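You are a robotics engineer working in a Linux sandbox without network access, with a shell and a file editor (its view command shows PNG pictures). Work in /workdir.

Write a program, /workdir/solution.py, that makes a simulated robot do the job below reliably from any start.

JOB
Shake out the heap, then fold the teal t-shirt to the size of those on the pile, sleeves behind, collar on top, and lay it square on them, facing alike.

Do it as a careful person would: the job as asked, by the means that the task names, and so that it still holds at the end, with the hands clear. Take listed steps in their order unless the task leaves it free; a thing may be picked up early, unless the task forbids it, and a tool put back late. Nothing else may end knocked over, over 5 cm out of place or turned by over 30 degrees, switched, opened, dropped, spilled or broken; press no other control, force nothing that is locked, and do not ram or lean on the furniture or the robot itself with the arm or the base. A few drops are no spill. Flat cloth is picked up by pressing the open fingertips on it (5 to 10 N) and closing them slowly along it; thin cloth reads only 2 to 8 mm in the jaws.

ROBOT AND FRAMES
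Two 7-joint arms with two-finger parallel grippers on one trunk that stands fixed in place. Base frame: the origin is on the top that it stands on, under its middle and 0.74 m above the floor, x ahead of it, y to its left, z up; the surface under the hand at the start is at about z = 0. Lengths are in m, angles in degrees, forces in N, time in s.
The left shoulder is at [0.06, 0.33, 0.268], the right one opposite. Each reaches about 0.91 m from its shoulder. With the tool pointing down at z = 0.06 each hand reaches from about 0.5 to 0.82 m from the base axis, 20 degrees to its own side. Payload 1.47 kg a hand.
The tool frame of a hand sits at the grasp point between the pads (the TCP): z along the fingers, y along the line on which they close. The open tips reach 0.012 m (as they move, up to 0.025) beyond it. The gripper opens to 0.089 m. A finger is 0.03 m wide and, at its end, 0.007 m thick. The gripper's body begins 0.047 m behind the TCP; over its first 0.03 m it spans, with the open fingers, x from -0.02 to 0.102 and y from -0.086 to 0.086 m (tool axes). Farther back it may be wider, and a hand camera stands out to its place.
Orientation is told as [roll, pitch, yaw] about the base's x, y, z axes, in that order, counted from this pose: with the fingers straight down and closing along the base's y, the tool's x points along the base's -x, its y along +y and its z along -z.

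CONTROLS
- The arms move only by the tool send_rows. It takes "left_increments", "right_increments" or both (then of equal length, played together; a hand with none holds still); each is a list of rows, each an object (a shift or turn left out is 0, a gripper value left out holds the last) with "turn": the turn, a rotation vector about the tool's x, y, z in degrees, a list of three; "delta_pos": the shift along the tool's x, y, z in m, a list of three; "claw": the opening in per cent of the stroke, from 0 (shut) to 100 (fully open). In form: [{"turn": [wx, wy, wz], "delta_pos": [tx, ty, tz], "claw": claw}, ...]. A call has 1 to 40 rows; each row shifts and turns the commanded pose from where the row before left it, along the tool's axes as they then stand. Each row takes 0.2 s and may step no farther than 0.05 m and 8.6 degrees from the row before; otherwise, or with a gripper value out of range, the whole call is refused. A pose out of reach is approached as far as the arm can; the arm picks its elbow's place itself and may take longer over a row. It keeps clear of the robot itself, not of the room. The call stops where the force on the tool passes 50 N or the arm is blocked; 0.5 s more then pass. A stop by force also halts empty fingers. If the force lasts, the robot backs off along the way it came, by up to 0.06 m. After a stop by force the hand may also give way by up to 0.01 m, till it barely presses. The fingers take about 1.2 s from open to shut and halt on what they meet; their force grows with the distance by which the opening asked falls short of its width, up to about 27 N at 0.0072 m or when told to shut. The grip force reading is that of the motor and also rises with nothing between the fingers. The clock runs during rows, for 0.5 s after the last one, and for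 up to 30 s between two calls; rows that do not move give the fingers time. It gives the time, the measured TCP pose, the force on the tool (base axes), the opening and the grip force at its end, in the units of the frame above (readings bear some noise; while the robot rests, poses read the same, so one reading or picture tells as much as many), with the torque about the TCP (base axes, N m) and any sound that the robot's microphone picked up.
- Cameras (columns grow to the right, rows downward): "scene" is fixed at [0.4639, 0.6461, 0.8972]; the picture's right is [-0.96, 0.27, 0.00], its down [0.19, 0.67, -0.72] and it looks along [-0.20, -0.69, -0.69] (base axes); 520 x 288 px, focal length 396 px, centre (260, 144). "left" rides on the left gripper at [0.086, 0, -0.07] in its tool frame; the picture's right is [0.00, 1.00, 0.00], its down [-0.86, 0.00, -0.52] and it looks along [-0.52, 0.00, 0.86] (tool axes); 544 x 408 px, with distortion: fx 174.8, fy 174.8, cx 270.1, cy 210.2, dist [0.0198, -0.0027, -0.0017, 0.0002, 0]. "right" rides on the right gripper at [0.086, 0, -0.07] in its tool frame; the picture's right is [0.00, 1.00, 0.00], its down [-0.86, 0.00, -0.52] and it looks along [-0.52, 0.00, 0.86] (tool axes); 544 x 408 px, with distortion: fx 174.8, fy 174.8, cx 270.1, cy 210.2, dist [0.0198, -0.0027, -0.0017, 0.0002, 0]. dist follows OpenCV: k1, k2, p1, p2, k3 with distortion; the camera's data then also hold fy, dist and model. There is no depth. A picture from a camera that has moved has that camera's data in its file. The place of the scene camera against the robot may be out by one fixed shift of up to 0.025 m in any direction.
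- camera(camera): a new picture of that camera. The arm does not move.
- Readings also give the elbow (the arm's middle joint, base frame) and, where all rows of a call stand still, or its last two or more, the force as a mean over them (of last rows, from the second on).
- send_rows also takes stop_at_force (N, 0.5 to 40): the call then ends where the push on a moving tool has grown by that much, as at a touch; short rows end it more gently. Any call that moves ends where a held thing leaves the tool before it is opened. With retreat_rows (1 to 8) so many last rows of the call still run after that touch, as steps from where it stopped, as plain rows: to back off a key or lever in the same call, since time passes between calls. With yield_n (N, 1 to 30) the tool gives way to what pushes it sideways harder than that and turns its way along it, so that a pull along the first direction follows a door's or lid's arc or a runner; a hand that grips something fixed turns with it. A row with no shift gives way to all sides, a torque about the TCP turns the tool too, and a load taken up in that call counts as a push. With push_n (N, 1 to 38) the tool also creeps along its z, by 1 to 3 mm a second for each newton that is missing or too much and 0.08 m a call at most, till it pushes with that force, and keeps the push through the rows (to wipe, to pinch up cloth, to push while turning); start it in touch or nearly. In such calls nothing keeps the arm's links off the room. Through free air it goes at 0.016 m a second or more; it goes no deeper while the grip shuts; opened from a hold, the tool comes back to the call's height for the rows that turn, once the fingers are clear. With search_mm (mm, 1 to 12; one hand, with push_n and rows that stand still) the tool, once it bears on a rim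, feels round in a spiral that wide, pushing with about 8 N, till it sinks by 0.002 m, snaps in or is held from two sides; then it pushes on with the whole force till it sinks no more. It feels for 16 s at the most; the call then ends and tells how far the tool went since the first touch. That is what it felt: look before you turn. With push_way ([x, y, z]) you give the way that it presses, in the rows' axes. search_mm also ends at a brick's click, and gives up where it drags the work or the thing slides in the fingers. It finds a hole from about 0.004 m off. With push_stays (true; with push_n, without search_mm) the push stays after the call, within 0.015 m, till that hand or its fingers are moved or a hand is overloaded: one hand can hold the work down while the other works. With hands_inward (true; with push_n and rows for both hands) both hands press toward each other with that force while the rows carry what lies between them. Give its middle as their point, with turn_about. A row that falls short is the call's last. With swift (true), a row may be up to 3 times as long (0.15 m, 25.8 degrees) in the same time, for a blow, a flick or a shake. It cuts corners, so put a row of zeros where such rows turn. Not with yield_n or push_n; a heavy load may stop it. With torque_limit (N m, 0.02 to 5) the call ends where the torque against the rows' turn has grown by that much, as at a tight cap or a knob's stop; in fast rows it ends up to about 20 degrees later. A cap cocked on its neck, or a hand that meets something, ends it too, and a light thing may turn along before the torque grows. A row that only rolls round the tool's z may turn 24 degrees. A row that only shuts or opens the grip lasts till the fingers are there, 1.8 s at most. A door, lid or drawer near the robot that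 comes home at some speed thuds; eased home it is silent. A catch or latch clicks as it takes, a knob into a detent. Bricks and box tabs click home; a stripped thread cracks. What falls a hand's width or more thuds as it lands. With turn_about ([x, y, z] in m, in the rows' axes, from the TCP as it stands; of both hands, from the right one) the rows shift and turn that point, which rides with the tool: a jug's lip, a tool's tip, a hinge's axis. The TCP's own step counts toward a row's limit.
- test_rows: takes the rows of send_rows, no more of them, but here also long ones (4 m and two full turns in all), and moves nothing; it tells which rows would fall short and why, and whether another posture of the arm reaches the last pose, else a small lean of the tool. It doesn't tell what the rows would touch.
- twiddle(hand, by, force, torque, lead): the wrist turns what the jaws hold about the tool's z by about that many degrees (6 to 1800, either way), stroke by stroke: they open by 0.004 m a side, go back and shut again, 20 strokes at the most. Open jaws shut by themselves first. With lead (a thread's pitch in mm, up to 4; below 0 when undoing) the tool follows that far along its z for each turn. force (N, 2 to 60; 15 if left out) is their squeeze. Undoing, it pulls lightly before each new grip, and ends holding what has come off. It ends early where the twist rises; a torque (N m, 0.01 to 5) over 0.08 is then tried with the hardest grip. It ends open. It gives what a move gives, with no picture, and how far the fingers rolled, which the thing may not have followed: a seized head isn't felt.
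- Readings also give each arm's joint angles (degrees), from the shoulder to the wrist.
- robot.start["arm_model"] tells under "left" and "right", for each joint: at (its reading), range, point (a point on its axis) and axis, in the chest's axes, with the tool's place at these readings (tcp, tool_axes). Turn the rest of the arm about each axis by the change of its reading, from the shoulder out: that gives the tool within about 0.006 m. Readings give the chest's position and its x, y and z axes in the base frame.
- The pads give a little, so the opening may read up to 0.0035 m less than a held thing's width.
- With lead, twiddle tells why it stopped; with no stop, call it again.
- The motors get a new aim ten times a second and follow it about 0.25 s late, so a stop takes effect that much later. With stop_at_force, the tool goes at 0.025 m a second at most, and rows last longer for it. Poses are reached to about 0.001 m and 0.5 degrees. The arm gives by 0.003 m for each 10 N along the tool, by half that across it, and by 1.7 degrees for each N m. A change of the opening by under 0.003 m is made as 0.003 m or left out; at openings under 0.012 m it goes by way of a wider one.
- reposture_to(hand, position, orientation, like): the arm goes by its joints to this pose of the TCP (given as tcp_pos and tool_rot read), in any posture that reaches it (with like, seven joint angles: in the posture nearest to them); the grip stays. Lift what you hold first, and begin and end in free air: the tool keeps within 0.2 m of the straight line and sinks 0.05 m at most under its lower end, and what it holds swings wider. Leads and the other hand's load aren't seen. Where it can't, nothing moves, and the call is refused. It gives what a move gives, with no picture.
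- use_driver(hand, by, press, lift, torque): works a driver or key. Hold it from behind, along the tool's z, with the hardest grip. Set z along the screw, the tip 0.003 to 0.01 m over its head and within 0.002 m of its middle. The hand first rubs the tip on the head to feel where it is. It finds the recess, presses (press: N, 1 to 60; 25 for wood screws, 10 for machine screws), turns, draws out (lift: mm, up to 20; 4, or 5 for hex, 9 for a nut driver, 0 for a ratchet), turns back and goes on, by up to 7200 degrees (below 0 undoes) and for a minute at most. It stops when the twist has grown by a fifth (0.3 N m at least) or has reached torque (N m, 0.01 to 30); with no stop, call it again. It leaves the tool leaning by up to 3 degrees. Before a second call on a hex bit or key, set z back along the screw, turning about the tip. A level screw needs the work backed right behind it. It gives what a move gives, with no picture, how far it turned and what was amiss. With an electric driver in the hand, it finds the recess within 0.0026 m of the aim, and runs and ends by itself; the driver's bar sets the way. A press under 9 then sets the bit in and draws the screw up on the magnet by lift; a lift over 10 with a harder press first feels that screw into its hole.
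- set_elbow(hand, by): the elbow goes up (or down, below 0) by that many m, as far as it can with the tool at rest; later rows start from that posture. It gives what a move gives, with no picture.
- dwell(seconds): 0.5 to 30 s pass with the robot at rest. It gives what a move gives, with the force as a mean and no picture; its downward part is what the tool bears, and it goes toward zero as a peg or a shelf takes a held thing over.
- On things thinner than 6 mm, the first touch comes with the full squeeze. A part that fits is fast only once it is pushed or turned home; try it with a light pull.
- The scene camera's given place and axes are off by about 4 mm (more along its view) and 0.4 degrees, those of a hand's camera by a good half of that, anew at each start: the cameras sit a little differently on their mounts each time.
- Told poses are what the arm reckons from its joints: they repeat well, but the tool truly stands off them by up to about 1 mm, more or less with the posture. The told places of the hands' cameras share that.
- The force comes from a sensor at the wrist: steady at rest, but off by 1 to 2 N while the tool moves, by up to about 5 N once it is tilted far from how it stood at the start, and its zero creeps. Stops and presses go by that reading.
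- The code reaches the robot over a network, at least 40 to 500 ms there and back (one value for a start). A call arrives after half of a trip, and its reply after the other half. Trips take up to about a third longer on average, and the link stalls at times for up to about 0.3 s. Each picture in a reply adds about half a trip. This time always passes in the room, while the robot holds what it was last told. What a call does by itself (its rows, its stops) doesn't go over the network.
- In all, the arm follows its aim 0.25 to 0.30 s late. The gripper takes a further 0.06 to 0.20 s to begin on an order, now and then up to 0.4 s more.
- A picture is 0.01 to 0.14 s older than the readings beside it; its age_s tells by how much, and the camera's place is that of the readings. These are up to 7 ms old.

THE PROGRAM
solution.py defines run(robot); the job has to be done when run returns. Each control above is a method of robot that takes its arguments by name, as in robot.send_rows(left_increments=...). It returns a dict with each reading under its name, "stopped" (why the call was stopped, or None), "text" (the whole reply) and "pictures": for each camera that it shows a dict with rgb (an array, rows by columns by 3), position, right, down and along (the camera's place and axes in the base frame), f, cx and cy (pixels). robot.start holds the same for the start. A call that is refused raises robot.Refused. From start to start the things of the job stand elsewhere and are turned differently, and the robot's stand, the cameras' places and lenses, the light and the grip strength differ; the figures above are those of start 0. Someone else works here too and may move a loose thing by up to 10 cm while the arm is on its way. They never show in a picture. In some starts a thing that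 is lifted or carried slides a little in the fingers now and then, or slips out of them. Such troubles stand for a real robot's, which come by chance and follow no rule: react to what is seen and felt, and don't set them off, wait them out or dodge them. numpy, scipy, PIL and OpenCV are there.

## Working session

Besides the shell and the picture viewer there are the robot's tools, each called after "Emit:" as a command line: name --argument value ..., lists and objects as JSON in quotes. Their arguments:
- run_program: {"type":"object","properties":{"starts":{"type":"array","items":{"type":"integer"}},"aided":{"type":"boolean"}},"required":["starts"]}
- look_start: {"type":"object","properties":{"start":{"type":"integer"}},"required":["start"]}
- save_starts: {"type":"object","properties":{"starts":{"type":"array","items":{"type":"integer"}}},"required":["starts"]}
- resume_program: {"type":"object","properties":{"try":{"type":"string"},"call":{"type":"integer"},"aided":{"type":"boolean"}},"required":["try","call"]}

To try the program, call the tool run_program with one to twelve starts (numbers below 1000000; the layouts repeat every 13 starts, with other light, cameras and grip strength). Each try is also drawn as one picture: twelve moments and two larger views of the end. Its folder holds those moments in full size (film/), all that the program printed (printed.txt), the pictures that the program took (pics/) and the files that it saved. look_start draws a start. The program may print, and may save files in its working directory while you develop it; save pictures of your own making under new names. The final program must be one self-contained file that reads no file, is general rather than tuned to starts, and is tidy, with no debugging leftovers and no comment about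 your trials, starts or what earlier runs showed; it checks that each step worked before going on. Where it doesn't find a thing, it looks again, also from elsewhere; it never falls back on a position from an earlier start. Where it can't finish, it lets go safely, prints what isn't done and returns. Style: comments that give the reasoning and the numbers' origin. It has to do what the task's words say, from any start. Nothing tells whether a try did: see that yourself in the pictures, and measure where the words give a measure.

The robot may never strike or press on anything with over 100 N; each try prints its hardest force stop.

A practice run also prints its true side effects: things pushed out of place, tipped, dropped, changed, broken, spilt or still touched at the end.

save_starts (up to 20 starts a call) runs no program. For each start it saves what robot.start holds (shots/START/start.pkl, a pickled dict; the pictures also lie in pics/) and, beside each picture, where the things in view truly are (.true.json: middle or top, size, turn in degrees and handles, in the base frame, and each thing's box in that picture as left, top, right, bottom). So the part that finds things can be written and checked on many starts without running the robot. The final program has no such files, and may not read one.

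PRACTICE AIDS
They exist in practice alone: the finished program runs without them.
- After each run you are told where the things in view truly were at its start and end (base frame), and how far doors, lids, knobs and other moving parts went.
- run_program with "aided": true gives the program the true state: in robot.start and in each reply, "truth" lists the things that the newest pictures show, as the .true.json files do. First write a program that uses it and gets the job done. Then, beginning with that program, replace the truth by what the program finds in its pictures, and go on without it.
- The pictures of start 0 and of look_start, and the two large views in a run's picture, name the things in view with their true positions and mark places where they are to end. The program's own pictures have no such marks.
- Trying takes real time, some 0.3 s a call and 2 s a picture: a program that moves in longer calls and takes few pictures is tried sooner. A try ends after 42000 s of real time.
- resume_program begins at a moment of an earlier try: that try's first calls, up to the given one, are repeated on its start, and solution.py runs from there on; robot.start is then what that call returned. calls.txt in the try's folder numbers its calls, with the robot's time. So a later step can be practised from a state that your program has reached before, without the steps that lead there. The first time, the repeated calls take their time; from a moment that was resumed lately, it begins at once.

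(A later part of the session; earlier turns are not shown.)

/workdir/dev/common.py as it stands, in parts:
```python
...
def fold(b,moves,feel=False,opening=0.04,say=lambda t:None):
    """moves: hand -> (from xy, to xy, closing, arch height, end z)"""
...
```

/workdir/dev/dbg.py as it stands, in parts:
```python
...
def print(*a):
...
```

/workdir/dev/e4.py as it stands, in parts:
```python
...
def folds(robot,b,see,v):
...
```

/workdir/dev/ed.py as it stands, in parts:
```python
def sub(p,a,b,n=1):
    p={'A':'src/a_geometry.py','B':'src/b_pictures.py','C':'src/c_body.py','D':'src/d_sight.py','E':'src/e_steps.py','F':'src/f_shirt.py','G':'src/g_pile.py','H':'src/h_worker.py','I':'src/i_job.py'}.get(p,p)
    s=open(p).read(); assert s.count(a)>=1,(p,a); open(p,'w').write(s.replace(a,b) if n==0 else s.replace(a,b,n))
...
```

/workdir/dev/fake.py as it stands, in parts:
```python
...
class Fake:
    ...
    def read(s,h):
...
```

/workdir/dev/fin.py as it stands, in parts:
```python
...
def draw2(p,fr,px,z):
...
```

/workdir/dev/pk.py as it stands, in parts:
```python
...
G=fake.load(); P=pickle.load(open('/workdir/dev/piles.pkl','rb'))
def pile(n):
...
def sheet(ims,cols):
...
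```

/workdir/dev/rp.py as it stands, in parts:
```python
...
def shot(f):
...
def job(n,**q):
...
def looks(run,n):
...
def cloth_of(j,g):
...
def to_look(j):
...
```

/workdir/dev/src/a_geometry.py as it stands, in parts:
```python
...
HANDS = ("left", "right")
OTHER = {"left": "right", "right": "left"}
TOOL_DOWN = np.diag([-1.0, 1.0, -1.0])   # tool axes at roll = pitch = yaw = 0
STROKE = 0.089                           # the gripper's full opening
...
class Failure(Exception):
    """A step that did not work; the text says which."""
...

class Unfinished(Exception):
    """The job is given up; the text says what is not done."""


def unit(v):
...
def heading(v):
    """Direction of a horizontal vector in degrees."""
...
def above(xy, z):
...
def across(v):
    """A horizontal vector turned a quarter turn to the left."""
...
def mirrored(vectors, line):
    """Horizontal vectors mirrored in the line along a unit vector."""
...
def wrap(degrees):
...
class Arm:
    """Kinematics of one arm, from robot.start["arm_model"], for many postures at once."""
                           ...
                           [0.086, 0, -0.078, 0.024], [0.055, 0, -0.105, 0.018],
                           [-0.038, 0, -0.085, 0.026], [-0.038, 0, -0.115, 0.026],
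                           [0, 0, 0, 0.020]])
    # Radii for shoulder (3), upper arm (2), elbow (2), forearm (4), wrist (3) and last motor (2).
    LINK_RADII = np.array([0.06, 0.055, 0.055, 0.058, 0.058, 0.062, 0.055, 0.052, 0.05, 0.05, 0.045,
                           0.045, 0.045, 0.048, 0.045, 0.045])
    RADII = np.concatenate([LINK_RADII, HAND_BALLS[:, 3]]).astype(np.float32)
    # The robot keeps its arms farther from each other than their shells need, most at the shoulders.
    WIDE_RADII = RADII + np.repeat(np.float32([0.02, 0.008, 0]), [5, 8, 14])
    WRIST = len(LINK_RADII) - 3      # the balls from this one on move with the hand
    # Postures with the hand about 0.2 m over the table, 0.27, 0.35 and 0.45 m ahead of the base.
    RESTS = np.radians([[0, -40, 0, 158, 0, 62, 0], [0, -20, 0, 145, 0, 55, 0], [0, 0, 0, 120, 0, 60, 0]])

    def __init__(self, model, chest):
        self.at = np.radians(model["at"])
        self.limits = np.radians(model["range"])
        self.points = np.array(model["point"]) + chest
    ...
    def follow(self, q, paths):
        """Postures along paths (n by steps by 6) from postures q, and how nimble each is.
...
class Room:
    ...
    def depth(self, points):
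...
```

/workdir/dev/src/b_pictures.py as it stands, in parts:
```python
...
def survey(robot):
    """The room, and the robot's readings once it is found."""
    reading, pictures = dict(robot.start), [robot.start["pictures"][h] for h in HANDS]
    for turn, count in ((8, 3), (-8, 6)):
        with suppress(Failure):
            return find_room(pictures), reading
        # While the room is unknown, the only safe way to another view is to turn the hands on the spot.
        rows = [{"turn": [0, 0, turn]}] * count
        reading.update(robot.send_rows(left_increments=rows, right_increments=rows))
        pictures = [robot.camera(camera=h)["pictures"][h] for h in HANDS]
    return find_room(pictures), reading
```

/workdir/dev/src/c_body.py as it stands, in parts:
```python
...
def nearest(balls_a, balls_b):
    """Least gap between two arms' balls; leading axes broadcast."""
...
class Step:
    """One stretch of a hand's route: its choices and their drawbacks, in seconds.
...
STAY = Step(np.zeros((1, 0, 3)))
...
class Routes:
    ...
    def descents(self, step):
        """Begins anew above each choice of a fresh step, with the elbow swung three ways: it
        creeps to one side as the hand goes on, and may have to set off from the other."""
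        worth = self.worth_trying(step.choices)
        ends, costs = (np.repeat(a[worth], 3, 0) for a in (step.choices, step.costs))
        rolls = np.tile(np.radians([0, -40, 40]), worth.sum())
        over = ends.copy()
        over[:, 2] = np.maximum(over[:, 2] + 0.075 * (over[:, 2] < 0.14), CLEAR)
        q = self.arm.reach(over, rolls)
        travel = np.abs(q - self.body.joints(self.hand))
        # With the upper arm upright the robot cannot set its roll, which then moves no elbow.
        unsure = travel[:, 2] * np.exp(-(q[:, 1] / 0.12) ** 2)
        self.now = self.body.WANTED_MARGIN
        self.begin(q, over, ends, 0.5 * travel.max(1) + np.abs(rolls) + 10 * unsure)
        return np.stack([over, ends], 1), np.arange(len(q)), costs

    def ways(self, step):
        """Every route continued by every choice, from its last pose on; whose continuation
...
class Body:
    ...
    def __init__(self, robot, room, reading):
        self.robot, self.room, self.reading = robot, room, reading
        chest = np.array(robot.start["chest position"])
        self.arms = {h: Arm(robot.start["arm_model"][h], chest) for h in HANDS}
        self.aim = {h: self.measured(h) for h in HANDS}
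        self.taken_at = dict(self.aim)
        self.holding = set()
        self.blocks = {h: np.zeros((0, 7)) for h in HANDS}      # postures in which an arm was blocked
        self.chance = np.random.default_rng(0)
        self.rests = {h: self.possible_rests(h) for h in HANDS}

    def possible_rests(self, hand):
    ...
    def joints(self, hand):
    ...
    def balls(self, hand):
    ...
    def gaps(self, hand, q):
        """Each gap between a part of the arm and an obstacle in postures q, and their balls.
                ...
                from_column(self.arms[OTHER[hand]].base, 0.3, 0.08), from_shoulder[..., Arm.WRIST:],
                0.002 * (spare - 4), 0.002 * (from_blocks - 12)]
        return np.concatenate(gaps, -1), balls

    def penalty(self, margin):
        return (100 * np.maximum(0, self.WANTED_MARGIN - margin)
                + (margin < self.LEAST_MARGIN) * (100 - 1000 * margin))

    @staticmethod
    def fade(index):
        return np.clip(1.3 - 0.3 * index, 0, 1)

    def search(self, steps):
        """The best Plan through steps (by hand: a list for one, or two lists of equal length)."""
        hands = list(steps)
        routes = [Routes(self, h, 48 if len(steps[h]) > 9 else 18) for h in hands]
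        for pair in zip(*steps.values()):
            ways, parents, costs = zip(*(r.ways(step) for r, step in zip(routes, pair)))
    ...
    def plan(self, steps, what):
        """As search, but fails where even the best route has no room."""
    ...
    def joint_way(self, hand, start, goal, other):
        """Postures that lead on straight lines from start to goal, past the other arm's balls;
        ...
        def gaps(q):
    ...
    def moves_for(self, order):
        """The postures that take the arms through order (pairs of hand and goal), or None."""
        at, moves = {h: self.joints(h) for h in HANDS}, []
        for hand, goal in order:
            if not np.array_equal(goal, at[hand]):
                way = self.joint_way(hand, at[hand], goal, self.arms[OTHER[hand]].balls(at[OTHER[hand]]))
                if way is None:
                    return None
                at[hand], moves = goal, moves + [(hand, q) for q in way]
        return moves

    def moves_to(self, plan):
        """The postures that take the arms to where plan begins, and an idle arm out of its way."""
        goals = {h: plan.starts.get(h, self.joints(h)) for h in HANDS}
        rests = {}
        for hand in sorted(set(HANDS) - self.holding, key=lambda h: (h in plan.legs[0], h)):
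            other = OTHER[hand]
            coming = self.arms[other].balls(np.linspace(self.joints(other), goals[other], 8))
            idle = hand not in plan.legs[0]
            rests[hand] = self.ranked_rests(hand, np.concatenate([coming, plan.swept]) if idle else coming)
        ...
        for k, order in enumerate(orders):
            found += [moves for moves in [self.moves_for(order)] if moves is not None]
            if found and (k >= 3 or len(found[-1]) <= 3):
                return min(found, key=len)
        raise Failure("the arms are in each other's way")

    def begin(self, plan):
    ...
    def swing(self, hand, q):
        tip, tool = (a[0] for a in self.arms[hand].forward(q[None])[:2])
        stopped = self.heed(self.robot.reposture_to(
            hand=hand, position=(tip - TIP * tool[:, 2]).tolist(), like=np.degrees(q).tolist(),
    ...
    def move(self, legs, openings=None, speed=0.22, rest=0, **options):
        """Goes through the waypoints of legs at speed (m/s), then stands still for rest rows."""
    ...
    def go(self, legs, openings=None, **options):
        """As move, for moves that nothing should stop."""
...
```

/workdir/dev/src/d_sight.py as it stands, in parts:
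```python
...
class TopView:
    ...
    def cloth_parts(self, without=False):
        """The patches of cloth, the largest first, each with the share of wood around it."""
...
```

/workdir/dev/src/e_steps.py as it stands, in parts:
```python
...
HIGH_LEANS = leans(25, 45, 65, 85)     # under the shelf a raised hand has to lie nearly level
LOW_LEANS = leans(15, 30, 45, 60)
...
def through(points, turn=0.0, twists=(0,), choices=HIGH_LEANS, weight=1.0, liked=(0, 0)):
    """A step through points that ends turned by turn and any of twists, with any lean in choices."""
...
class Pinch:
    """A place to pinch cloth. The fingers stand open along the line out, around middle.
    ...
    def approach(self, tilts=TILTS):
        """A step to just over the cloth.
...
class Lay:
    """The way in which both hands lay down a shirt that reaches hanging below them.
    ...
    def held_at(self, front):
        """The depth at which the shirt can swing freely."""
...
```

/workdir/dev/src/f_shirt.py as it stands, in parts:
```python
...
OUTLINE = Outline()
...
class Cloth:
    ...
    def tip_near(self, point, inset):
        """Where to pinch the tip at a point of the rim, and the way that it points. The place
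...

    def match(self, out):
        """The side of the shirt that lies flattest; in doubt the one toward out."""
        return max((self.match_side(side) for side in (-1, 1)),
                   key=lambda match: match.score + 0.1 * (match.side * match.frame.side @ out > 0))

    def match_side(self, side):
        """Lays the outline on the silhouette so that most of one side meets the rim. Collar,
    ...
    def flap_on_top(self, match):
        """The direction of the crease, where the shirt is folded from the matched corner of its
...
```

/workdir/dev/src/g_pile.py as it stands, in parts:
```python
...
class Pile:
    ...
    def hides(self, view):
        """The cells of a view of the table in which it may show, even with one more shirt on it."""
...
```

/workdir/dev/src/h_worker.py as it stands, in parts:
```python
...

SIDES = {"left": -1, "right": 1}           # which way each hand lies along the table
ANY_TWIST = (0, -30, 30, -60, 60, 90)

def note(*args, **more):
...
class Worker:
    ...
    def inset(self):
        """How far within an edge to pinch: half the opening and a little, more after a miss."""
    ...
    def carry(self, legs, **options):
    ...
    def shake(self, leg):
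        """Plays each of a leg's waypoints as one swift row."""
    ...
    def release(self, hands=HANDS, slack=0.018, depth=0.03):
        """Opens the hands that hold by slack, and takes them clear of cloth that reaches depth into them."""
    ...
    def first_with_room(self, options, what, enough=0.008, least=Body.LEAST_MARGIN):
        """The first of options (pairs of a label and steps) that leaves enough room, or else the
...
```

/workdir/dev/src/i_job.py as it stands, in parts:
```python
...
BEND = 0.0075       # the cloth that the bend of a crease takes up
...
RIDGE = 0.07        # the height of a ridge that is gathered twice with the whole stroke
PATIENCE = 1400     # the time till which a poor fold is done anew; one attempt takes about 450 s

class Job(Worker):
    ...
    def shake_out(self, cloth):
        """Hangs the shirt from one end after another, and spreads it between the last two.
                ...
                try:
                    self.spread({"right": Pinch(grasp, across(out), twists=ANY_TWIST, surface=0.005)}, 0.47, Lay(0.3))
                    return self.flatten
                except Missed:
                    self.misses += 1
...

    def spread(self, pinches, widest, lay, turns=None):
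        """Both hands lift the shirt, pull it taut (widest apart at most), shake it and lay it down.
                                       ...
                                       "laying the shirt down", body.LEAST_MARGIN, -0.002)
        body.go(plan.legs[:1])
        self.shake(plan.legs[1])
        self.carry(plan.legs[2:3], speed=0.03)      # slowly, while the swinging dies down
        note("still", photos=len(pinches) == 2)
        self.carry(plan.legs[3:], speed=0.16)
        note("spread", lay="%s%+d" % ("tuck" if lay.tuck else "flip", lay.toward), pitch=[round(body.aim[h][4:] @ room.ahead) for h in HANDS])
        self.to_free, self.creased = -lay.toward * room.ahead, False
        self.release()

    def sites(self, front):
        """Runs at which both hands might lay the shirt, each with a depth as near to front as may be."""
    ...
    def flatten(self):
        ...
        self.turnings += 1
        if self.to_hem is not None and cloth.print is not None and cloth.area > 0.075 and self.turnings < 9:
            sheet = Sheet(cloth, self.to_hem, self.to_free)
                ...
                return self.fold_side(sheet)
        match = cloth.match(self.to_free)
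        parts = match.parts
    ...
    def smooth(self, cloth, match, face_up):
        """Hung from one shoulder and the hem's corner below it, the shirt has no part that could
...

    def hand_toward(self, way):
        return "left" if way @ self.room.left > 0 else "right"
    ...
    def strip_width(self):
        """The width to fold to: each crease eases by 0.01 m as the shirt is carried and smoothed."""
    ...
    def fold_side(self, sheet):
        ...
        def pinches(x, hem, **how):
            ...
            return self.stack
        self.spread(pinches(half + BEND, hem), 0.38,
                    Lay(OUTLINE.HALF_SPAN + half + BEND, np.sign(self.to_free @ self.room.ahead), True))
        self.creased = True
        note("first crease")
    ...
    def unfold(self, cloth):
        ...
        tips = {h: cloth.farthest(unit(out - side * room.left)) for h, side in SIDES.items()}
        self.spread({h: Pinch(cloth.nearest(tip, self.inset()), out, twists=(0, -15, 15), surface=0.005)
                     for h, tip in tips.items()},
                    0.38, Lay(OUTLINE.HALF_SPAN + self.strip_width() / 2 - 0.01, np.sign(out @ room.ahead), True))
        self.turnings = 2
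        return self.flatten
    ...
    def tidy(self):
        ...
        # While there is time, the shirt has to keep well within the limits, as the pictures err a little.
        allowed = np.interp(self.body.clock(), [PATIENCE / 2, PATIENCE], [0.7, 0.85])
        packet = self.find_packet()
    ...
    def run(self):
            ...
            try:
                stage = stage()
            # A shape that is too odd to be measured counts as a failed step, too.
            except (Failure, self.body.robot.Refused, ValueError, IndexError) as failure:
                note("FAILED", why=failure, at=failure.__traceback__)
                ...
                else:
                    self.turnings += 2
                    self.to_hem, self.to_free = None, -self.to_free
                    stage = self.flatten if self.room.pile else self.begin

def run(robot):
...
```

View /workdir/dev/m.png

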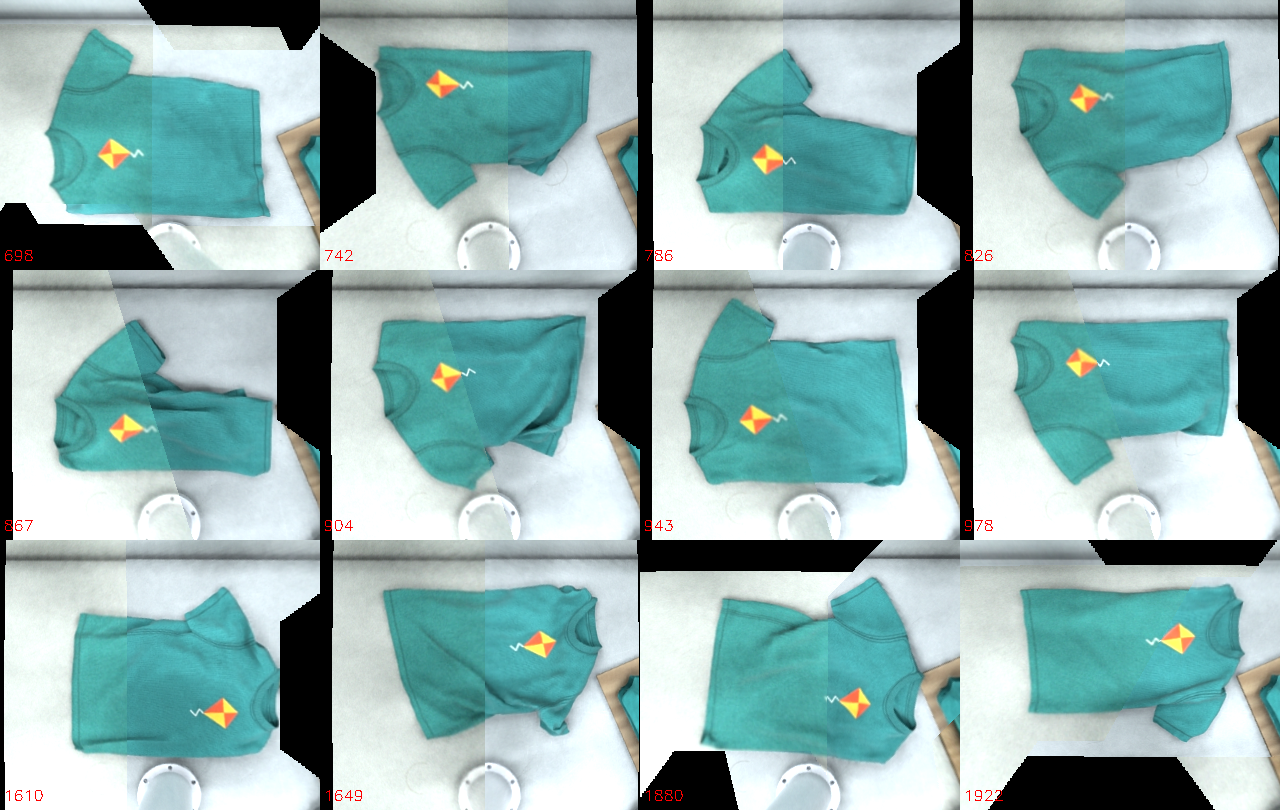

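```bash
cd /workdir/dev; cat > t54.py <<'E'
from rp import *
import cv2
r,j=job(92); room=j.room; L=looks('028',92); b=j.body
class Stop(Exception): pass
def take(plan,pinches):
    print('  pinch',{h:(room.depth(p.point).round(3),room.run(p.point).round(3)) for h,p in pinches.items()},'margin',round(plan.margin,4),'cost',round(plan.cost,1))
    n=len(plan.swept)//2; A,B=plan.swept[:n],plan.swept[n:]
    d=np.linalg.norm(A[:,:,None]-B[:,None],axis=-1)-Arm.WIDE_RADII[:,None]-Arm.WIDE_RADII
    print('  between',d.min((1,2))[:8],[tuple(map(int,np.unravel_index(x.argmin(),x.shape))) for x in d[:4]])
    for h,q in plan.starts.items():
        qq,_=b.arms[h].follow(q,np.repeat(plan.legs[0][h][None,-1:],2,1)); g=b.gaps(h,qq[0,-1])[0]; g0=b.gaps(h,q)[0]
        print('  ',h,np.degrees(q).round(),g0.min().round(3),g0.argmin(),np.degrees(qq[0,-1]).round(),g.min().round(3),g.argmin())
    at={h:b.joints(h) for h in b.arms}
    for h,q in b.moves_to(plan):
        print('   move',h,np.degrees(q).round(),G['nearest'](b.arms[h].balls(np.linspace(at[h],q,20)),b.arms[G['OTHER'][h]].balls(at[G['OTHER'][h]])).min().round(3)); at[h]=q
    raise Stop
j.take=take
srch=b.search
def search(st):
    p=srch(st); log.append(round(float(p.margin),3)); return p
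b.search=search
for t,free in ((126,-room.left),(150,room.left),(265,-room.left),(516,-room.ahead),(550,room.ahead),(1220,-room.ahead)):
    log=[]; to_look(j); c=cloth_of(j,L[t]); m=c.match(free); print(t,round(c.area,3),m.side,round(m.score,2),{k:round(float(v),2) for k,v in m.parts.items()}); log=[]
    try: j.smooth(c,m,c.print is not None)
    except (Stop,G['Failure']) as e: print('  ',e,log)
E
python3 t54.py; awk '$2>125 && $2<147 || $2>515 && $2<543' ../runs/028_start92/calls.txt | tr '\n' ';' | sed 's/ s / /g; s/send_rows/S/g; s/reposture_to/R/g'
cat > t55.py <<'E'
from rp import *
import fin,cv2
L=looks('028',92); ims=[]
for t in (2028,2084,2115,2175,2238,2301):
    im=fin.draw2(shot(L[t][0]),pk.pile(92).frame,.0011,.068); cv2.putText(im,str(t),(3,14),0,.5,(200,0,0),1); ims.append(im)
pk.sheet(ims,6)
E
python3 t55.py
```

```text
126 0.128 -1 0.62 {'collar': 0.2, 'shoulder': 0.22, 'sleeve': 0.06, 'side': 0.87, 'hem': 0.99}
  pinch {'left': (np.float64(0.392), np.float64(0.512)), 'right': (np.float64(0.072), np.float64(0.506))} margin 0.0021 cost 34.8
  between [0.003 0.005 0.006 0.01  0.016 0.014 0.021 0.019] [(14, 13), (14, 13), (14, 13), (14, 13)]
   left [ 31. -24.   0. 162.   8.  78.   9.] 0.029 66 [ 32.  -8.   0. 165.   9.  59.   6.] 0.024 111
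   right [  38.   57.   40.   60.  -47.   69. -105.] 0.032 23 [  38.   63.   37.   63.  -50.   62. -102.] 0.032 23
   move right [  38.   57.   40.   60.  -47.   69. -105.] 0.11
   move left [ -7. -43.   5. 148.   1.  97.  57.] 0.04
   move left [ 28. -39.  10. 160.  11.  80.  23.] 0.022
   move left [ 31. -24.   0. 162.   8.  78.   9.] 0.003
    [0.002]
150 0.128 1 0.65 {'collar': 0.29, 'shoulder': 0.28, 'sleeve': 0.31, 'side': 0.85, 'hem': 0.94}
   the arms have no room for spreading the shirt [-0.952, -0.952, -0.952, -0.952, -0.952, -0.952, -0.952, -0.952]
265 0.128 -1 0.7 {'collar': 0.24, 'shoulder': 0.62, 'sleeve': 0.29, 'side': 0.84, 'hem': 0.95}
  pinch {'right': (np.float64(0.39), np.float64(0.54)), 'left': (np.float64(0.064), np.float64(0.526))} margin 0.0173 cost 29.2
  between [0.02  0.032 0.045 0.038 0.033 0.031 0.032 0.03 ] [(1, 25), (10, 14), (10, 14), (1, 17)]
   left [  15.   -4.    0.  145.  -14.   29. -135.] 0.024 23 [  15.    9.   -2.  147.  -24.   15. -126.] 0.024 23
   right [ 76.  25.  -0. 103.  14.  57.  64.] 0.024 88 [ 76.  32.   1. 105.  15.  47.  62.] 0.024 88
   move right [  9. -25.  28. 142.  34.  78. -36.] 0.132
   move left [  15.   -4.    0.  145.  -14.   29. -135.] 0.189
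   move right [ 39.  -4.  32. 123.   5.  66.  -8.] 0.087
   move right [ 47.  -1.  29. 124.   8.  67.   4.] 0.075
   move right [ 76.  25.  -0. 103.  14.  57.  64.] 0.02
    [0.017]
516 0.094 -1 0.79 {'collar': 0.94, 'shoulder': 0.95, 'sleeve': 0.91, 'side': 0.84, 'hem': 0.01}
  pinch {'left': (np.float64(0.07), np.float64(0.2)), 'right': (np.float64(0.318), np.float64(0.388))} margin 0.0029 cost 24.5
  between [0.018 0.021 0.023 0.029 0.039 0.052 0.062 0.076] [(3, 13), (2, 13), (2, 10), (2, 13)]
   left [  9.  10. -40. 128.   9.  45. 100.] 0.012 15 [  5.  21. -35. 130.  22.  34.  91.] 0.012 15
   right [ 65.  68.  40.  36. -37.  83.  46.] 0.005 111 [ 62.  72.  39.  44. -39.  73.  48.] 0.019 111
   move left [-30. -20.   0. 145.   0.  55.  33.] 0.132
   move right [ 65.  68.  40.  36. -37.  83.  46.] 0.013
   move left [  9.  10. -40. 128.   9.  45. 100.] 0.018
    [-0.005, 0.001, 0.003]
550 0.095 -1 0.79 {'collar': 0.9, 'shoulder': 0.98, 'sleeve': 0.91, 'side': 0.84, 'hem': 0.02}
   the arms have no room for spreading the shirt [-0.009, -0.02, -0.009, -0.02, -0.009, -0.014, -0.02, -0.014]
1220 0.066 -1 0.58 {'collar': 0.92, 'shoulder': 0.97, 'sleeve': 0.58, 'side': 0.15, 'hem': 0.0}
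   the arms have no room for spreading the shirt [-0.068, -0.068, -0.068, -0.04, -0.068, -0.068, -0.04, -0.04]
56 126.0 R;57 126.5 camera;58 127.0 camera;59 133.0 R;60 134.6 R;61 136.1 R;62 137.7 R;63 139.6 S;64 141.0 S;65 144.9 R;223 515.9 R;224 516.3 camera;225 516.7 camera;226 520.9 R;227 522.9 R;228 525.1 R;229 526.8 R;230 528.3 R;231 530.7 S;232 534.2 R;233 535.9 R;234 538.1 R;235 540.0 S;
```

View /workdir/dev/m.png

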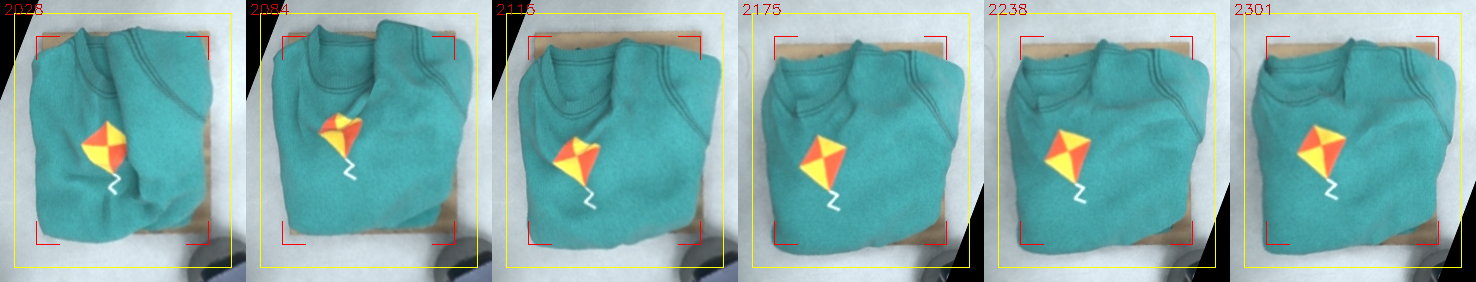

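```bash
cd /workdir/dev; cat ed.py all.sh; cp -r src old/srcC; cat > e8.py <<'E'
from ed import *
sub('A','[5, 8, 14]','[5, 9, 13]')
sub('A','''class Unfinished(Exception):''','''class NoHold(Failure):
    """A hold for which the arms have no room, so that it was not even tried."""


class Unfinished(Exception):''')
# order of moves, and variety after failures in a row
sub('C','''        self.chance = np.random.default_rng(0)
''','''        self.chance = np.random.default_rng(0)
        self.failures_in_a_row = 0
''')
sub('C','''    @staticmethod
    def fade(index):''','''    def doubt(self, count=None):
        """Chance costs for choices. Where a step fails again and again, they lead to other postures and ways."""
        return 4 * max(0, self.failures_in_a_row - 1) * self.chance.random(count)

    @staticmethod
    def fade(index):''')
sub('C','np.abs(rolls) + 10 * unsure)','np.abs(rolls) + 10 * unsure + self.body.doubt(len(q)))')
sub('C','''(pairs of hand and goal), or None."""
        at, moves = {h: self.joints(h) for h in HANDS}, []
        for hand, goal in order:
            if not np.array_equal(goal, at[hand]):
                way = self.joint_way(hand, at[hand], goal, self.arms[OTHER[hand]].balls(at[OTHER[hand]]))
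                if way is None:
                    return None
                at[hand], moves = goal, moves + [(hand, q) for q in way]
        return moves
''','''(pairs of hand and goal) and their cost, or None."""
        at, moves, cost = {h: self.joints(h) for h in HANDS}, [], self.doubt()
        for hand, goal in order:
            if not np.array_equal(goal, at[hand]):
                other = self.arms[OTHER[hand]].balls(at[OTHER[hand]])
                way = self.joint_way(hand, at[hand], goal, other)
                if way is None:
                    return None
                # The robot may refuse to take an arm close to the other, so that one had better go first.
                cost += len(way) + 2 * self.penalty(nearest(self.arms[hand].balls(goal), other))
                at[hand], moves = goal, moves + [(hand, q) for q in way]
        return moves, cost
''')
sub('C','''            found += [moves for moves in [self.moves_for(order)] if moves is not None]
            if found and (k >= 3 or len(found[-1]) <= 3):
                return min(found, key=len)
        raise Failure("the arms are in each other's way")
''','''            found += filter(None, [self.moves_for(order)])
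            if found and k >= 2 * self.failures_in_a_row and (k >= 3 or found[-1][1] <= 3):
                break
        if not found:
            raise Failure("the arms are in each other's way")
        return min(found, key=lambda f: f[1])[0]
''')
# holds
open('src/e_steps.py','a').write('''

class Hold:
    """The steps by which both hands take the shirt, lift it, and lay it down at most widest apart.

    A hand without a pinch holds it already. turns gives a hand a turn of its own on the way."""

    TWISTS = (-35, 0, 35)

    def __init__(self, body, pinches, widest, lay, turns=None):
        self.room, self.pinches, self.widest, self.lay = body.room, pinches, widest, lay
        self.points = {h: pinches[h].point if h in pinches else body.aim[h][:2] for h in HANDS}
        line = self.points["left"] - self.points["right"]
        self.width = min(widest, np.linalg.norm(line))
        self.turns = {h: wrap(heading(self.room.left) - heading(line) + (turns or {}).get(h, 0)) for h in HANDS}

    def place(self, hand, width, middle, depth, z):
        return above(self.room.place(depth, middle + SIDES[hand] * width / 2), z)

    def top(self, hand, width, middle, front):
        """Where a hand is while the shirt hangs free."""
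        return self.place(hand, width, middle, self.lay.held_at(front), self.lay.hanging + 0.035)

    def laying(self, hand, width, middle, front):
        """To the top, a shake, and the way down."""
        lay, ahead, turn, top = self.lay, self.room.ahead, self.turns[hand], self.top(hand, width, middle, front)
        first, second, last = ([self.place(hand, width, middle, *point) for point in stretch] for stretch in lay.way(front))
        return [Step([[top]]), Step([[top + above(0.06 * lay.toward * ahead, -0.01), top] * 2]),
                Step([first]), through(second, turn, self.TWISTS, HIGH_LEANS, 0.7, lay.pitch / 2 * ahead),
                through(last, turn, (-20, 0, 20), LOW_LEANS, 4, lay.pitch * ahead)]

    def steps(self, hand, middle, front):
        turn, top = self.turns[hand], self.top(hand, self.width, middle, front)
        return [self.pinches[hand].approach() if hand in self.pinches else STAY,
                through([above(0.6 * self.points[hand] + 0.4 * top[:2], 0.2)], 0.4 * turn, self.TWISTS, HIGH_LEANS, 0.3),
                through([top], turn, self.TWISTS, HIGH_LEANS, 0.5),
                *self.laying(hand, max(self.width, self.widest - 0.04), middle, front)]
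''')
sub('H','''SIDES = {"left": -1, "right": 1}           # which way each hand lies along the table
''','')
sub('A','''TOOL_DOWN =''','''SIDES = {"left": -1, "right": 1}         # which way each hand lies along the table
TOOL_DOWN =''')
s=open('src/i_job.py').read()
a=s.index('    def spread(self, pinches'); b=s.index('        body.go(plan.legs[:1])\n        self.shake(plan.legs[1])')
s=s[:a]+'''    def roomiest(self, holds):
        """The first of holds that leaves the arms 0.01 m of room, or else the roomiest; with its site and plan."""
        found = []
        for hold in holds:
            with suppress(Failure):
                options = ((site, {h: hold.steps(h, *site) for h in HANDS}) for site in self.sites(hold.lay.front))
                found.append((hold, *self.first_with_room(options, "a hold", self.body.LEAST_MARGIN)))
                if found[-1][2].margin > 0.01:
                    break
        if not found:
            raise NoHold("the arms have no room for spreading the shirt")
        return max(found, key=lambda f: f[2].margin)

    def spread(self, holds):
        """Both hands lift the shirt in one of holds, pull it taut, shake it and lay it down; gives that hold."""
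        hold, (middle, front), plan = self.roomiest(holds)
        body, room, lay = self.body, self.room, hold.lay
        self.take(plan, hold.pinches)
        self.carry(plan.legs[1:3], speed=0.3)
        for apart in np.arange(hold.widest, hold.width + 0.005, -0.03):
            plan = body.search({h: [Step([[hold.top(h, apart, middle, front)]])] for h in HANDS})
            if plan.margin >= body.LEAST_MARGIN:
                body.move(plan.legs, speed=0.025, stop_at_force=2.5)
                break
        # Cloth that is laid down stretched would spring back into folds.
        width = np.linalg.norm((body.aim["left"] - body.aim["right"])[:2]) - 0.015
        note("stretched", width=width, site=np.round([middle, front], 3), start=lay.front)
        _, plan = self.first_with_room(((w, {h: hold.laying(h, w, middle, front - less) for h in HANDS})
                                        for w in (width, width - 0.03) for less in (0, 0.03, 0.07)),
                                       "laying the shirt down", body.LEAST_MARGIN, -0.002)
'''+s[b:]
open('src/i_job.py','w').write(s)
sub('I','photos=len(pinches) == 2','photos=len(hold.pinches) == 2')
sub('I','''        self.to_free, self.creased = -lay.toward * room.ahead, False
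        self.release()
''','''        self.to_free, self.creased = -lay.toward * room.ahead, False
        self.release()
        return hold
''')
sub('I','''                try:
                    self.spread({"right": Pinch(grasp, across(out), twists=ANY_TWIST, surface=0.005)}, 0.47, Lay(0.3))
''','''                pinch = Pinch(grasp, across(out), twists=ANY_TWIST, surface=0.005)
                try:
                    self.spread([Hold(self.body, {"right": pinch}, 0.47, Lay(0.3))])
''')
s=open('src/i_job.py').read()
a=s.index('        match = cloth.match(self.to_free)'); b=s.index('    def hand_toward')
s=s[:a]+'''        matches = cloth.matches(self.to_free)
        note("match", cloth=cloth, match=matches[0])
        with suppress(NoHold):
            if self.usable(cloth, matches[0]) and self.turnings < 8:
                return self.smooth(cloth, [match for match in matches if self.usable(cloth, match)])
        hem = cloth.hem() if self.turnings < 3 else None
        with suppress(NoHold):
            if hem is not None:
                return self.spread_by_hem(cloth, hem)
        return self.shake_out(cloth)

    def usable(self, cloth, match):
        """Whether the shirt lies open enough to be taken by the side that was matched."""
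        parts = match.parts
        # Spread by one side it covers 0.08 square metres or more, unless a part is caught in a fold.
        if cloth.area < (0.062 if self.to_hem is None else 0.079):
            return False
        if cloth.print is not None:
            return match.score > 0.42
        # The outline meets a tangle's rim by up to 0.46; a true match shows its collar, and its
        # sleeve or else its side.
        return (match.score > 0.48 and (parts["collar"] + parts["sleeve"] > 1.05 or cloth.area > OUTLINE.OPEN_AREA)
                or cloth.area > 0.088 and parts["collar"] > 0.7 and parts["side"] > 0.55)

    def spread_by_hem(self, cloth, ends):
        """Hung from both ends of its hem, the shirt falls open, though its sleeves droop."""
        left, right = sorted(ends, key=self.room.run)
        along = unit(right - left)
        pinches = {hand: Pinch(cloth.nearest(end - 0.025 * SIDES[hand] * along, self.inset() - 0.002), across(along),
                               twists=(0, -20, 20, -40, 40), surface=0.005) for hand, end in zip(HANDS, (left, right))}
        self.spread([Hold(self.body, pinches, 0.3, Lay(OUTLINE.LENGTH - 0.03, -1))])
        self.turnings, self.to_hem, self.to_free = 2, None, -self.room.left
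        return self.flatten

    def smooth(self, cloth, matches):
        """Hung from one shoulder and the hem's corner below it, the shirt has no part that could
        droop, so it can be laid down flat, and face up."""
        at_hem = {}
        for match in matches:
            # Where the shirt lies across the table, either hand may take its hem.
            hand, either = self.hand_toward(match.frame.down), abs(match.frame.down @ self.room.left) < 0.4
            at_hem.update({self.side_hold(cloth, match, h): h for h in (hand, OTHER[hand])[:1 + either]})
        self.to_hem = -SIDES[at_hem[self.spread(at_hem)]] * self.room.left
        return self.flatten

    def side_hold(self, cloth, match, at_hem):
        frame, face_up = match.frame, cloth.print is not None
        tip = cloth.nearest(frame.at(match.side * (OUTLINE.HALF_WIDTH + 0.03), OUTLINE.LENGTH + 0.04))
        # Where the hem lies folded over on top, the fingers catch that flap, which runs mirrored.
        crease = cloth.flap_on_top(match)
        down = frame.down if crease is None else mirrored(frame.down, crease)
        note("flap", top=crease is not None)
        hem = Pinch(cloth.tip_near(tip, self.inset() - 0.003)[0], across(down), twists=(0, -20, 20, -40, 40), surface=0.005)
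        # A sleeve that will lie on top must not cover the print, so its shoulder is taken farther out.
        # The hem's flap would stay hooked over the line between the hands, if that passed beneath it.
        x = 0.14 if crease is not None else 0.115 if face_up else 0.125
        shoulder = Pinch(self.shoulder(cloth, frame, match.side * x), frame.side, twists=(0, -15, 15))
        # Once the hands have turned the shirt along the table, its held side points to the wall (1) or away.
        outward = -match.side * SIDES[at_hem]
        return Hold(self.body, {at_hem: hem, OTHER[at_hem]: shoulder}, 0.37,
                    Lay(OUTLINE.HALF_SPAN + x, outward if face_up else -outward, face_up),
                    {at_hem: heading(frame.down) - heading(down)})

'''+s[b:]
open('src/i_job.py','w').write(s)
sub('I','cloth.area > 0.075 and self.turnings < 9:','cloth.area > 0.075 and self.turnings < 12:')
sub('I','''        self.spread(pinches(half + BEND, hem), 0.38,
                    Lay(OUTLINE.HALF_SPAN + half + BEND, np.sign(self.to_free @ self.room.ahead), True))
''','''        lay = Lay(OUTLINE.HALF_SPAN + half + BEND, np.sign(self.to_free @ self.room.ahead), True)
        self.spread([Hold(self.body, pinches(half + BEND, hem), 0.38, lay)])
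''')
sub('I','''        self.spread({h: Pinch(cloth.nearest(tip, self.inset()), out, twists=(0, -15, 15), surface=0.005)
                     for h, tip in tips.items()},
                    0.38, Lay(OUTLINE.HALF_SPAN + self.strip_width() / 2 - 0.01, np.sign(out @ room.ahead), True))
''','''        pinches = {h: Pinch(cloth.nearest(tip, self.inset()), out, twists=(0, -15, 15), surface=0.005)
                   for h, tip in tips.items()}
        lay = Lay(OUTLINE.HALF_SPAN + self.strip_width() / 2 - 0.01, np.sign(out @ room.ahead), True)
        self.spread([Hold(self.body, pinches, 0.38, lay)])
''')
sub('F','''    def match(self, out):
        """The side of the shirt that lies flattest; in doubt the one toward out."""
        return max((self.match_side(side) for side in (-1, 1)),
                   key=lambda match: match.score + 0.1 * (match.side * match.frame.side @ out > 0))
''','''    def matches(self, out):
        """The side of the shirt that lies flattest; or both if they lie about as flat, first the one toward out."""
        both = sorted((self.match_side(side) for side in (-1, 1)),
                      key=lambda match: -match.score - 0.1 * (match.side * match.frame.side @ out > 0))
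        return [match for match in both if match.score > both[0].score - 0.1]
''')
sub('I','PATIENCE = 1400 ','PATIENCE = 2600 ')
sub('I','[PATIENCE / 2, PATIENCE], [0.7, 0.85])','[700, 1400, PATIENCE], [0.7, 0.85, 0.95])')
sub('I','''                stage = stage()
''','''                stage = stage()
                self.body.failures_in_a_row = 0
''')
sub('I','''                    self.turnings += 2
''','''                    self.turnings += 2
                    self.body.failures_in_a_row += 1
''')
E
python3 e8.py && python3 - <<'E'
from rp import *
# the new expression for 'outward' equals the old one
r,j=job(92); room=j.room
for a in range(5,360,23):
    for side in (-1,1):
        f=G['Frame']([0,0],G['direction'](a)); assert np.sign(side*f.side@room.ahead)==-side*G['SIDES'][j.hand_toward(f.down)]
print('ok')
E
python3 t52.py | sed -n 2,6p; sed -i 's/m=c.match(free);/ms=c.matches(free); m=ms[0];/; s/j.smooth(c,m,c.print is not None)/j.smooth(c,ms)/' t54.py; python3 t54.py | grep -v move
```

```text
def sub(p,a,b,n=1):
    p={'A':'src/a_geometry.py','B':'src/b_pictures.py','C':'src/c_body.py','D':'src/d_sight.py','E':'src/e_steps.py','F':'src/f_shirt.py','G':'src/g_pile.py','H':'src/h_worker.py','I':'src/i_job.py'}.get(p,p)
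    s=open(p).read(); assert s.count(a)>=1,(p,a); open(p,'w').write(s.replace(a,b) if n==0 else s.replace(a,b,n))
def between(p,a,b,new):
    import glob; p=glob.glob('src/%s_*.py'%p.lower())[0] if len(p)==1 else p
    s=open(p).read(); i=s.index(a); j=s.index(b,i) if b else len(s); open(p,'w').write(s[:i]+new+s[j:])
#!/bin/bash
cd /workdir/dev; export OMP_NUM_THREADS=1 OPENBLAS_NUM_THREADS=1
python3 fake2.py 0 1 2 3 4 5 6 > /tmp/a.txt 2>&1 & python3 fake2.py 7 8 9 10 11 12 > /tmp/b.txt 2>&1; wait; cat /tmp/a.txt /tmp/b.txt | cut -c1-${W:-260}
ok
between 0.009031493 [np.float64(0.06560000000000005), np.float64(0.0582)]
0.029999936846778964 {'left': array([ 65.162, -43.48 ,  -0.   , 141.316,  -0.006,  82.165, -24.337]), 'right': array([ 49.06 , -33.718,   0.   , 135.508,   0.002,  78.218, 138.557])}
right [  0.   -40.     0.   158.     0.    62.    70.95] [[ 0.327 -0.33   0.162]]
left [ 65.162 -43.48   -0.    141.316  -0.006  82.165 -24.337] [[0.17  0.092 0.275]]
right [ 49.06  -33.718   0.    135.508   0.002  78.218 138.557] [[ 0.262 -0.097  0.275]]
126 0.128 -1 0.62 {'collar': 0.2, 'shoulder': 0.22, 'sleeve': 0.06, 'side': 0.87, 'hem': 0.99}
  pinch {'right': (np.float64(0.392), np.float64(0.512)), 'left': (np.float64(0.072), np.float64(0.506))} margin 0.0068 cost 24.8
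  between [0.028 0.042 0.048 0.045 0.045 0.046 0.047 0.04 ] [(1, 24), (10, 14), (10, 14), (10, 14)]
   left [  10.   -1.    0.  138.   -0.   43. -168.] 0.007 114 [  10.   11.   -0.  141.   -0.   28. -168.] 0.007 114
   right [ 72.  27.  -0. 102.  30.  55.  72.] 0.03 91 [ 72.  35.   1. 103.  33.  47.  67.] 0.03 91
    [-0.005, -0.027, 0.004, 0.007, -0.954, -0.954, -0.954, -0.954, -0.954, -0.954, -0.954, -0.954, -0.122, -0.122, -0.122, -0.122, -0.122, -0.122, -0.122, -0.122]
150 0.128 1 0.65 {'collar': 0.29, 'shoulder': 0.28, 'sleeve': 0.31, 'side': 0.85, 'hem': 0.94}
  pinch {'right': (np.float64(0.392), np.float64(0.512)), 'left': (np.float64(0.072), np.float64(0.508))} margin 0.0068 cost 25.8
  between [0.028 0.042 0.047 0.05  0.055 0.06  0.062 0.065] [(1, 24), (10, 14), (10, 14), (10, 14)]
   left [  11.   -1.    0.  138.   -0.   43. -168.] 0.007 114 [  11.   11.   -0.  141.   -0.   28. -168.] 0.007 114
   right [105.  34. -40. 100.  51.  65.  61.] 0.03 91 [102.  41. -36. 101.  57.  60.  55.] 0.03 91
    [-0.952, -0.952, -0.952, -0.952, -0.952, -0.952, -0.952, -0.952, -0.125, -0.125, -0.125, -0.125, -0.113, -0.115, -0.108, -0.11, -0.004, -0.026, 0.004, 0.007]
265 0.128 -1 0.7 {'collar': 0.24, 'shoulder': 0.62, 'sleeve': 0.29, 'side': 0.84, 'hem': 0.95}
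  pinch {'right': (np.float64(0.39), np.float64(0.54)), 'left': (np.float64(0.064), np.float64(0.526))} margin 0.0173 cost 29.2
  between [0.02  0.032 0.045 0.038 0.033 0.031 0.032 0.03 ] [(1, 25), (10, 14), (10, 14), (1, 17)]
   left [  15.   -4.    0.  145.  -14.   29. -135.] 0.024 23 [  15.    9.   -2.  147.  -24.   15. -126.] 0.024 23
   right [ 76.  25.  -0. 103.  14.  57.  64.] 0.024 88 [ 76.  32.   1. 105.  15.  47.  62.] 0.024 88
    [0.017]
516 0.094 -1 0.79 {'collar': 0.94, 'shoulder': 0.95, 'sleeve': 0.91, 'side': 0.84, 'hem': 0.01}
  pinch {'left': (np.float64(0.07), np.float64(0.2)), 'right': (np.float64(0.318), np.float64(0.388))} margin 0.0029 cost 24.5
  between [0.01  0.013 0.015 0.021 0.031 0.044 0.059 0.076] [(3, 13), (2, 13), (2, 13), (2, 13)]
   left [  9.  10. -40. 128.   9.  45. 100.] 0.012 15 [  5.  21. -35. 130.  22.  34.  91.] 0.012 15
   right [ 65.  68.  40.  36. -37.  83.  46.] 0.005 111 [ 62.  72.  39.  44. -39.  73.  48.] 0.019 111
    [-0.005, -0.006, 0.003]
550 0.095 -1 0.79 {'collar': 0.9, 'shoulder': 0.98, 'sleeve': 0.91, 'side': 0.84, 'hem': 0.02}
   the arms have no room for spreading the shirt [-0.009, -0.014, -0.009, -0.014, -0.009, -0.014, -0.022, -0.014]
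1220 0.066 -1 0.58 {'collar': 0.92, 'shoulder': 0.97, 'sleeve': 0.58, 'side': 0.15, 'hem': 0.0}
   the arms have no room for spreading the shirt [-0.068, -0.068, -0.068, -0.04, -0.068, -0.068, -0.04, -0.04, -0.999, -0.853, -0.999, -0.853, -0.999, -0.853, -0.999, -0.853, -0.021, -0.021, -0.021, -0.021, -0.021, -0.021, -0.021, -0.021, -0.052, -0.05, -0.052, -0.05, -0.05, -0.05, -0.04, -0.029]
```

```bash
cd /workdir/dev; cat > t56.py <<'E'
from rp import *
import cv2
ims=[]
for run,n,t0,t1 in (('028',88,15,75),('028',97,370,460),('028',97,690,745),('028',89,350,400),('028',93,15,60)):
    r,j=job(n); room=j.room
    for t,g in looks(run,n).items():
        if not t0<=t<=t1: continue
        v=G['TopView'](room,[(shot(f),j.eyes.blind[f.rsplit('_',1)[1][:-4]]) for f in g])
        print(n,t,len(g),[(round(m.sum()*4e-6,3),round(float(w),2)) for m,w in v.cloth_parts(room.pile.hides(v))].__repr__().replace('np.float64',''))
        im=cv2.resize(v.rgb[:290,30:430],None,fx=.55,fy=.55,interpolation=cv2.INTER_AREA); cv2.putText(im,'%d: %d'%(n,t)+'*'*(len(g)==1),(3,152),0,.45,(255,255,0),1); ims.append(im)
pk.sheet(ims,6)
E
python3 t56.py
```

```text
88 19 2 [((0.025), 0.0)]
88 42 1 []
88 45 1 []
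88 50 1 []
88 63 2 [((0.031), 0.0)]
88 67 2 [((0.034), 0.0)]
97 379 2 []
97 382 1 []
97 384 1 []
97 405 2 [((0.029), 0.02)]
97 428 1 []
97 432 1 []
97 436 1 []
97 449 2 []
97 455 2 [((0.024), 0.0)]
97 704 1 [((0.033), 0.0)]
97 734 2 [((0.072), 0.0)]
89 352 2 [((0.073), 0.02)]
89 383 2 [((0.072), 0.0)]
89 387 2 [((0.072), 0.0)]
93 16 2 [((0.027), 0.0)]
93 44 1 [((0.028), 0.0)]
```

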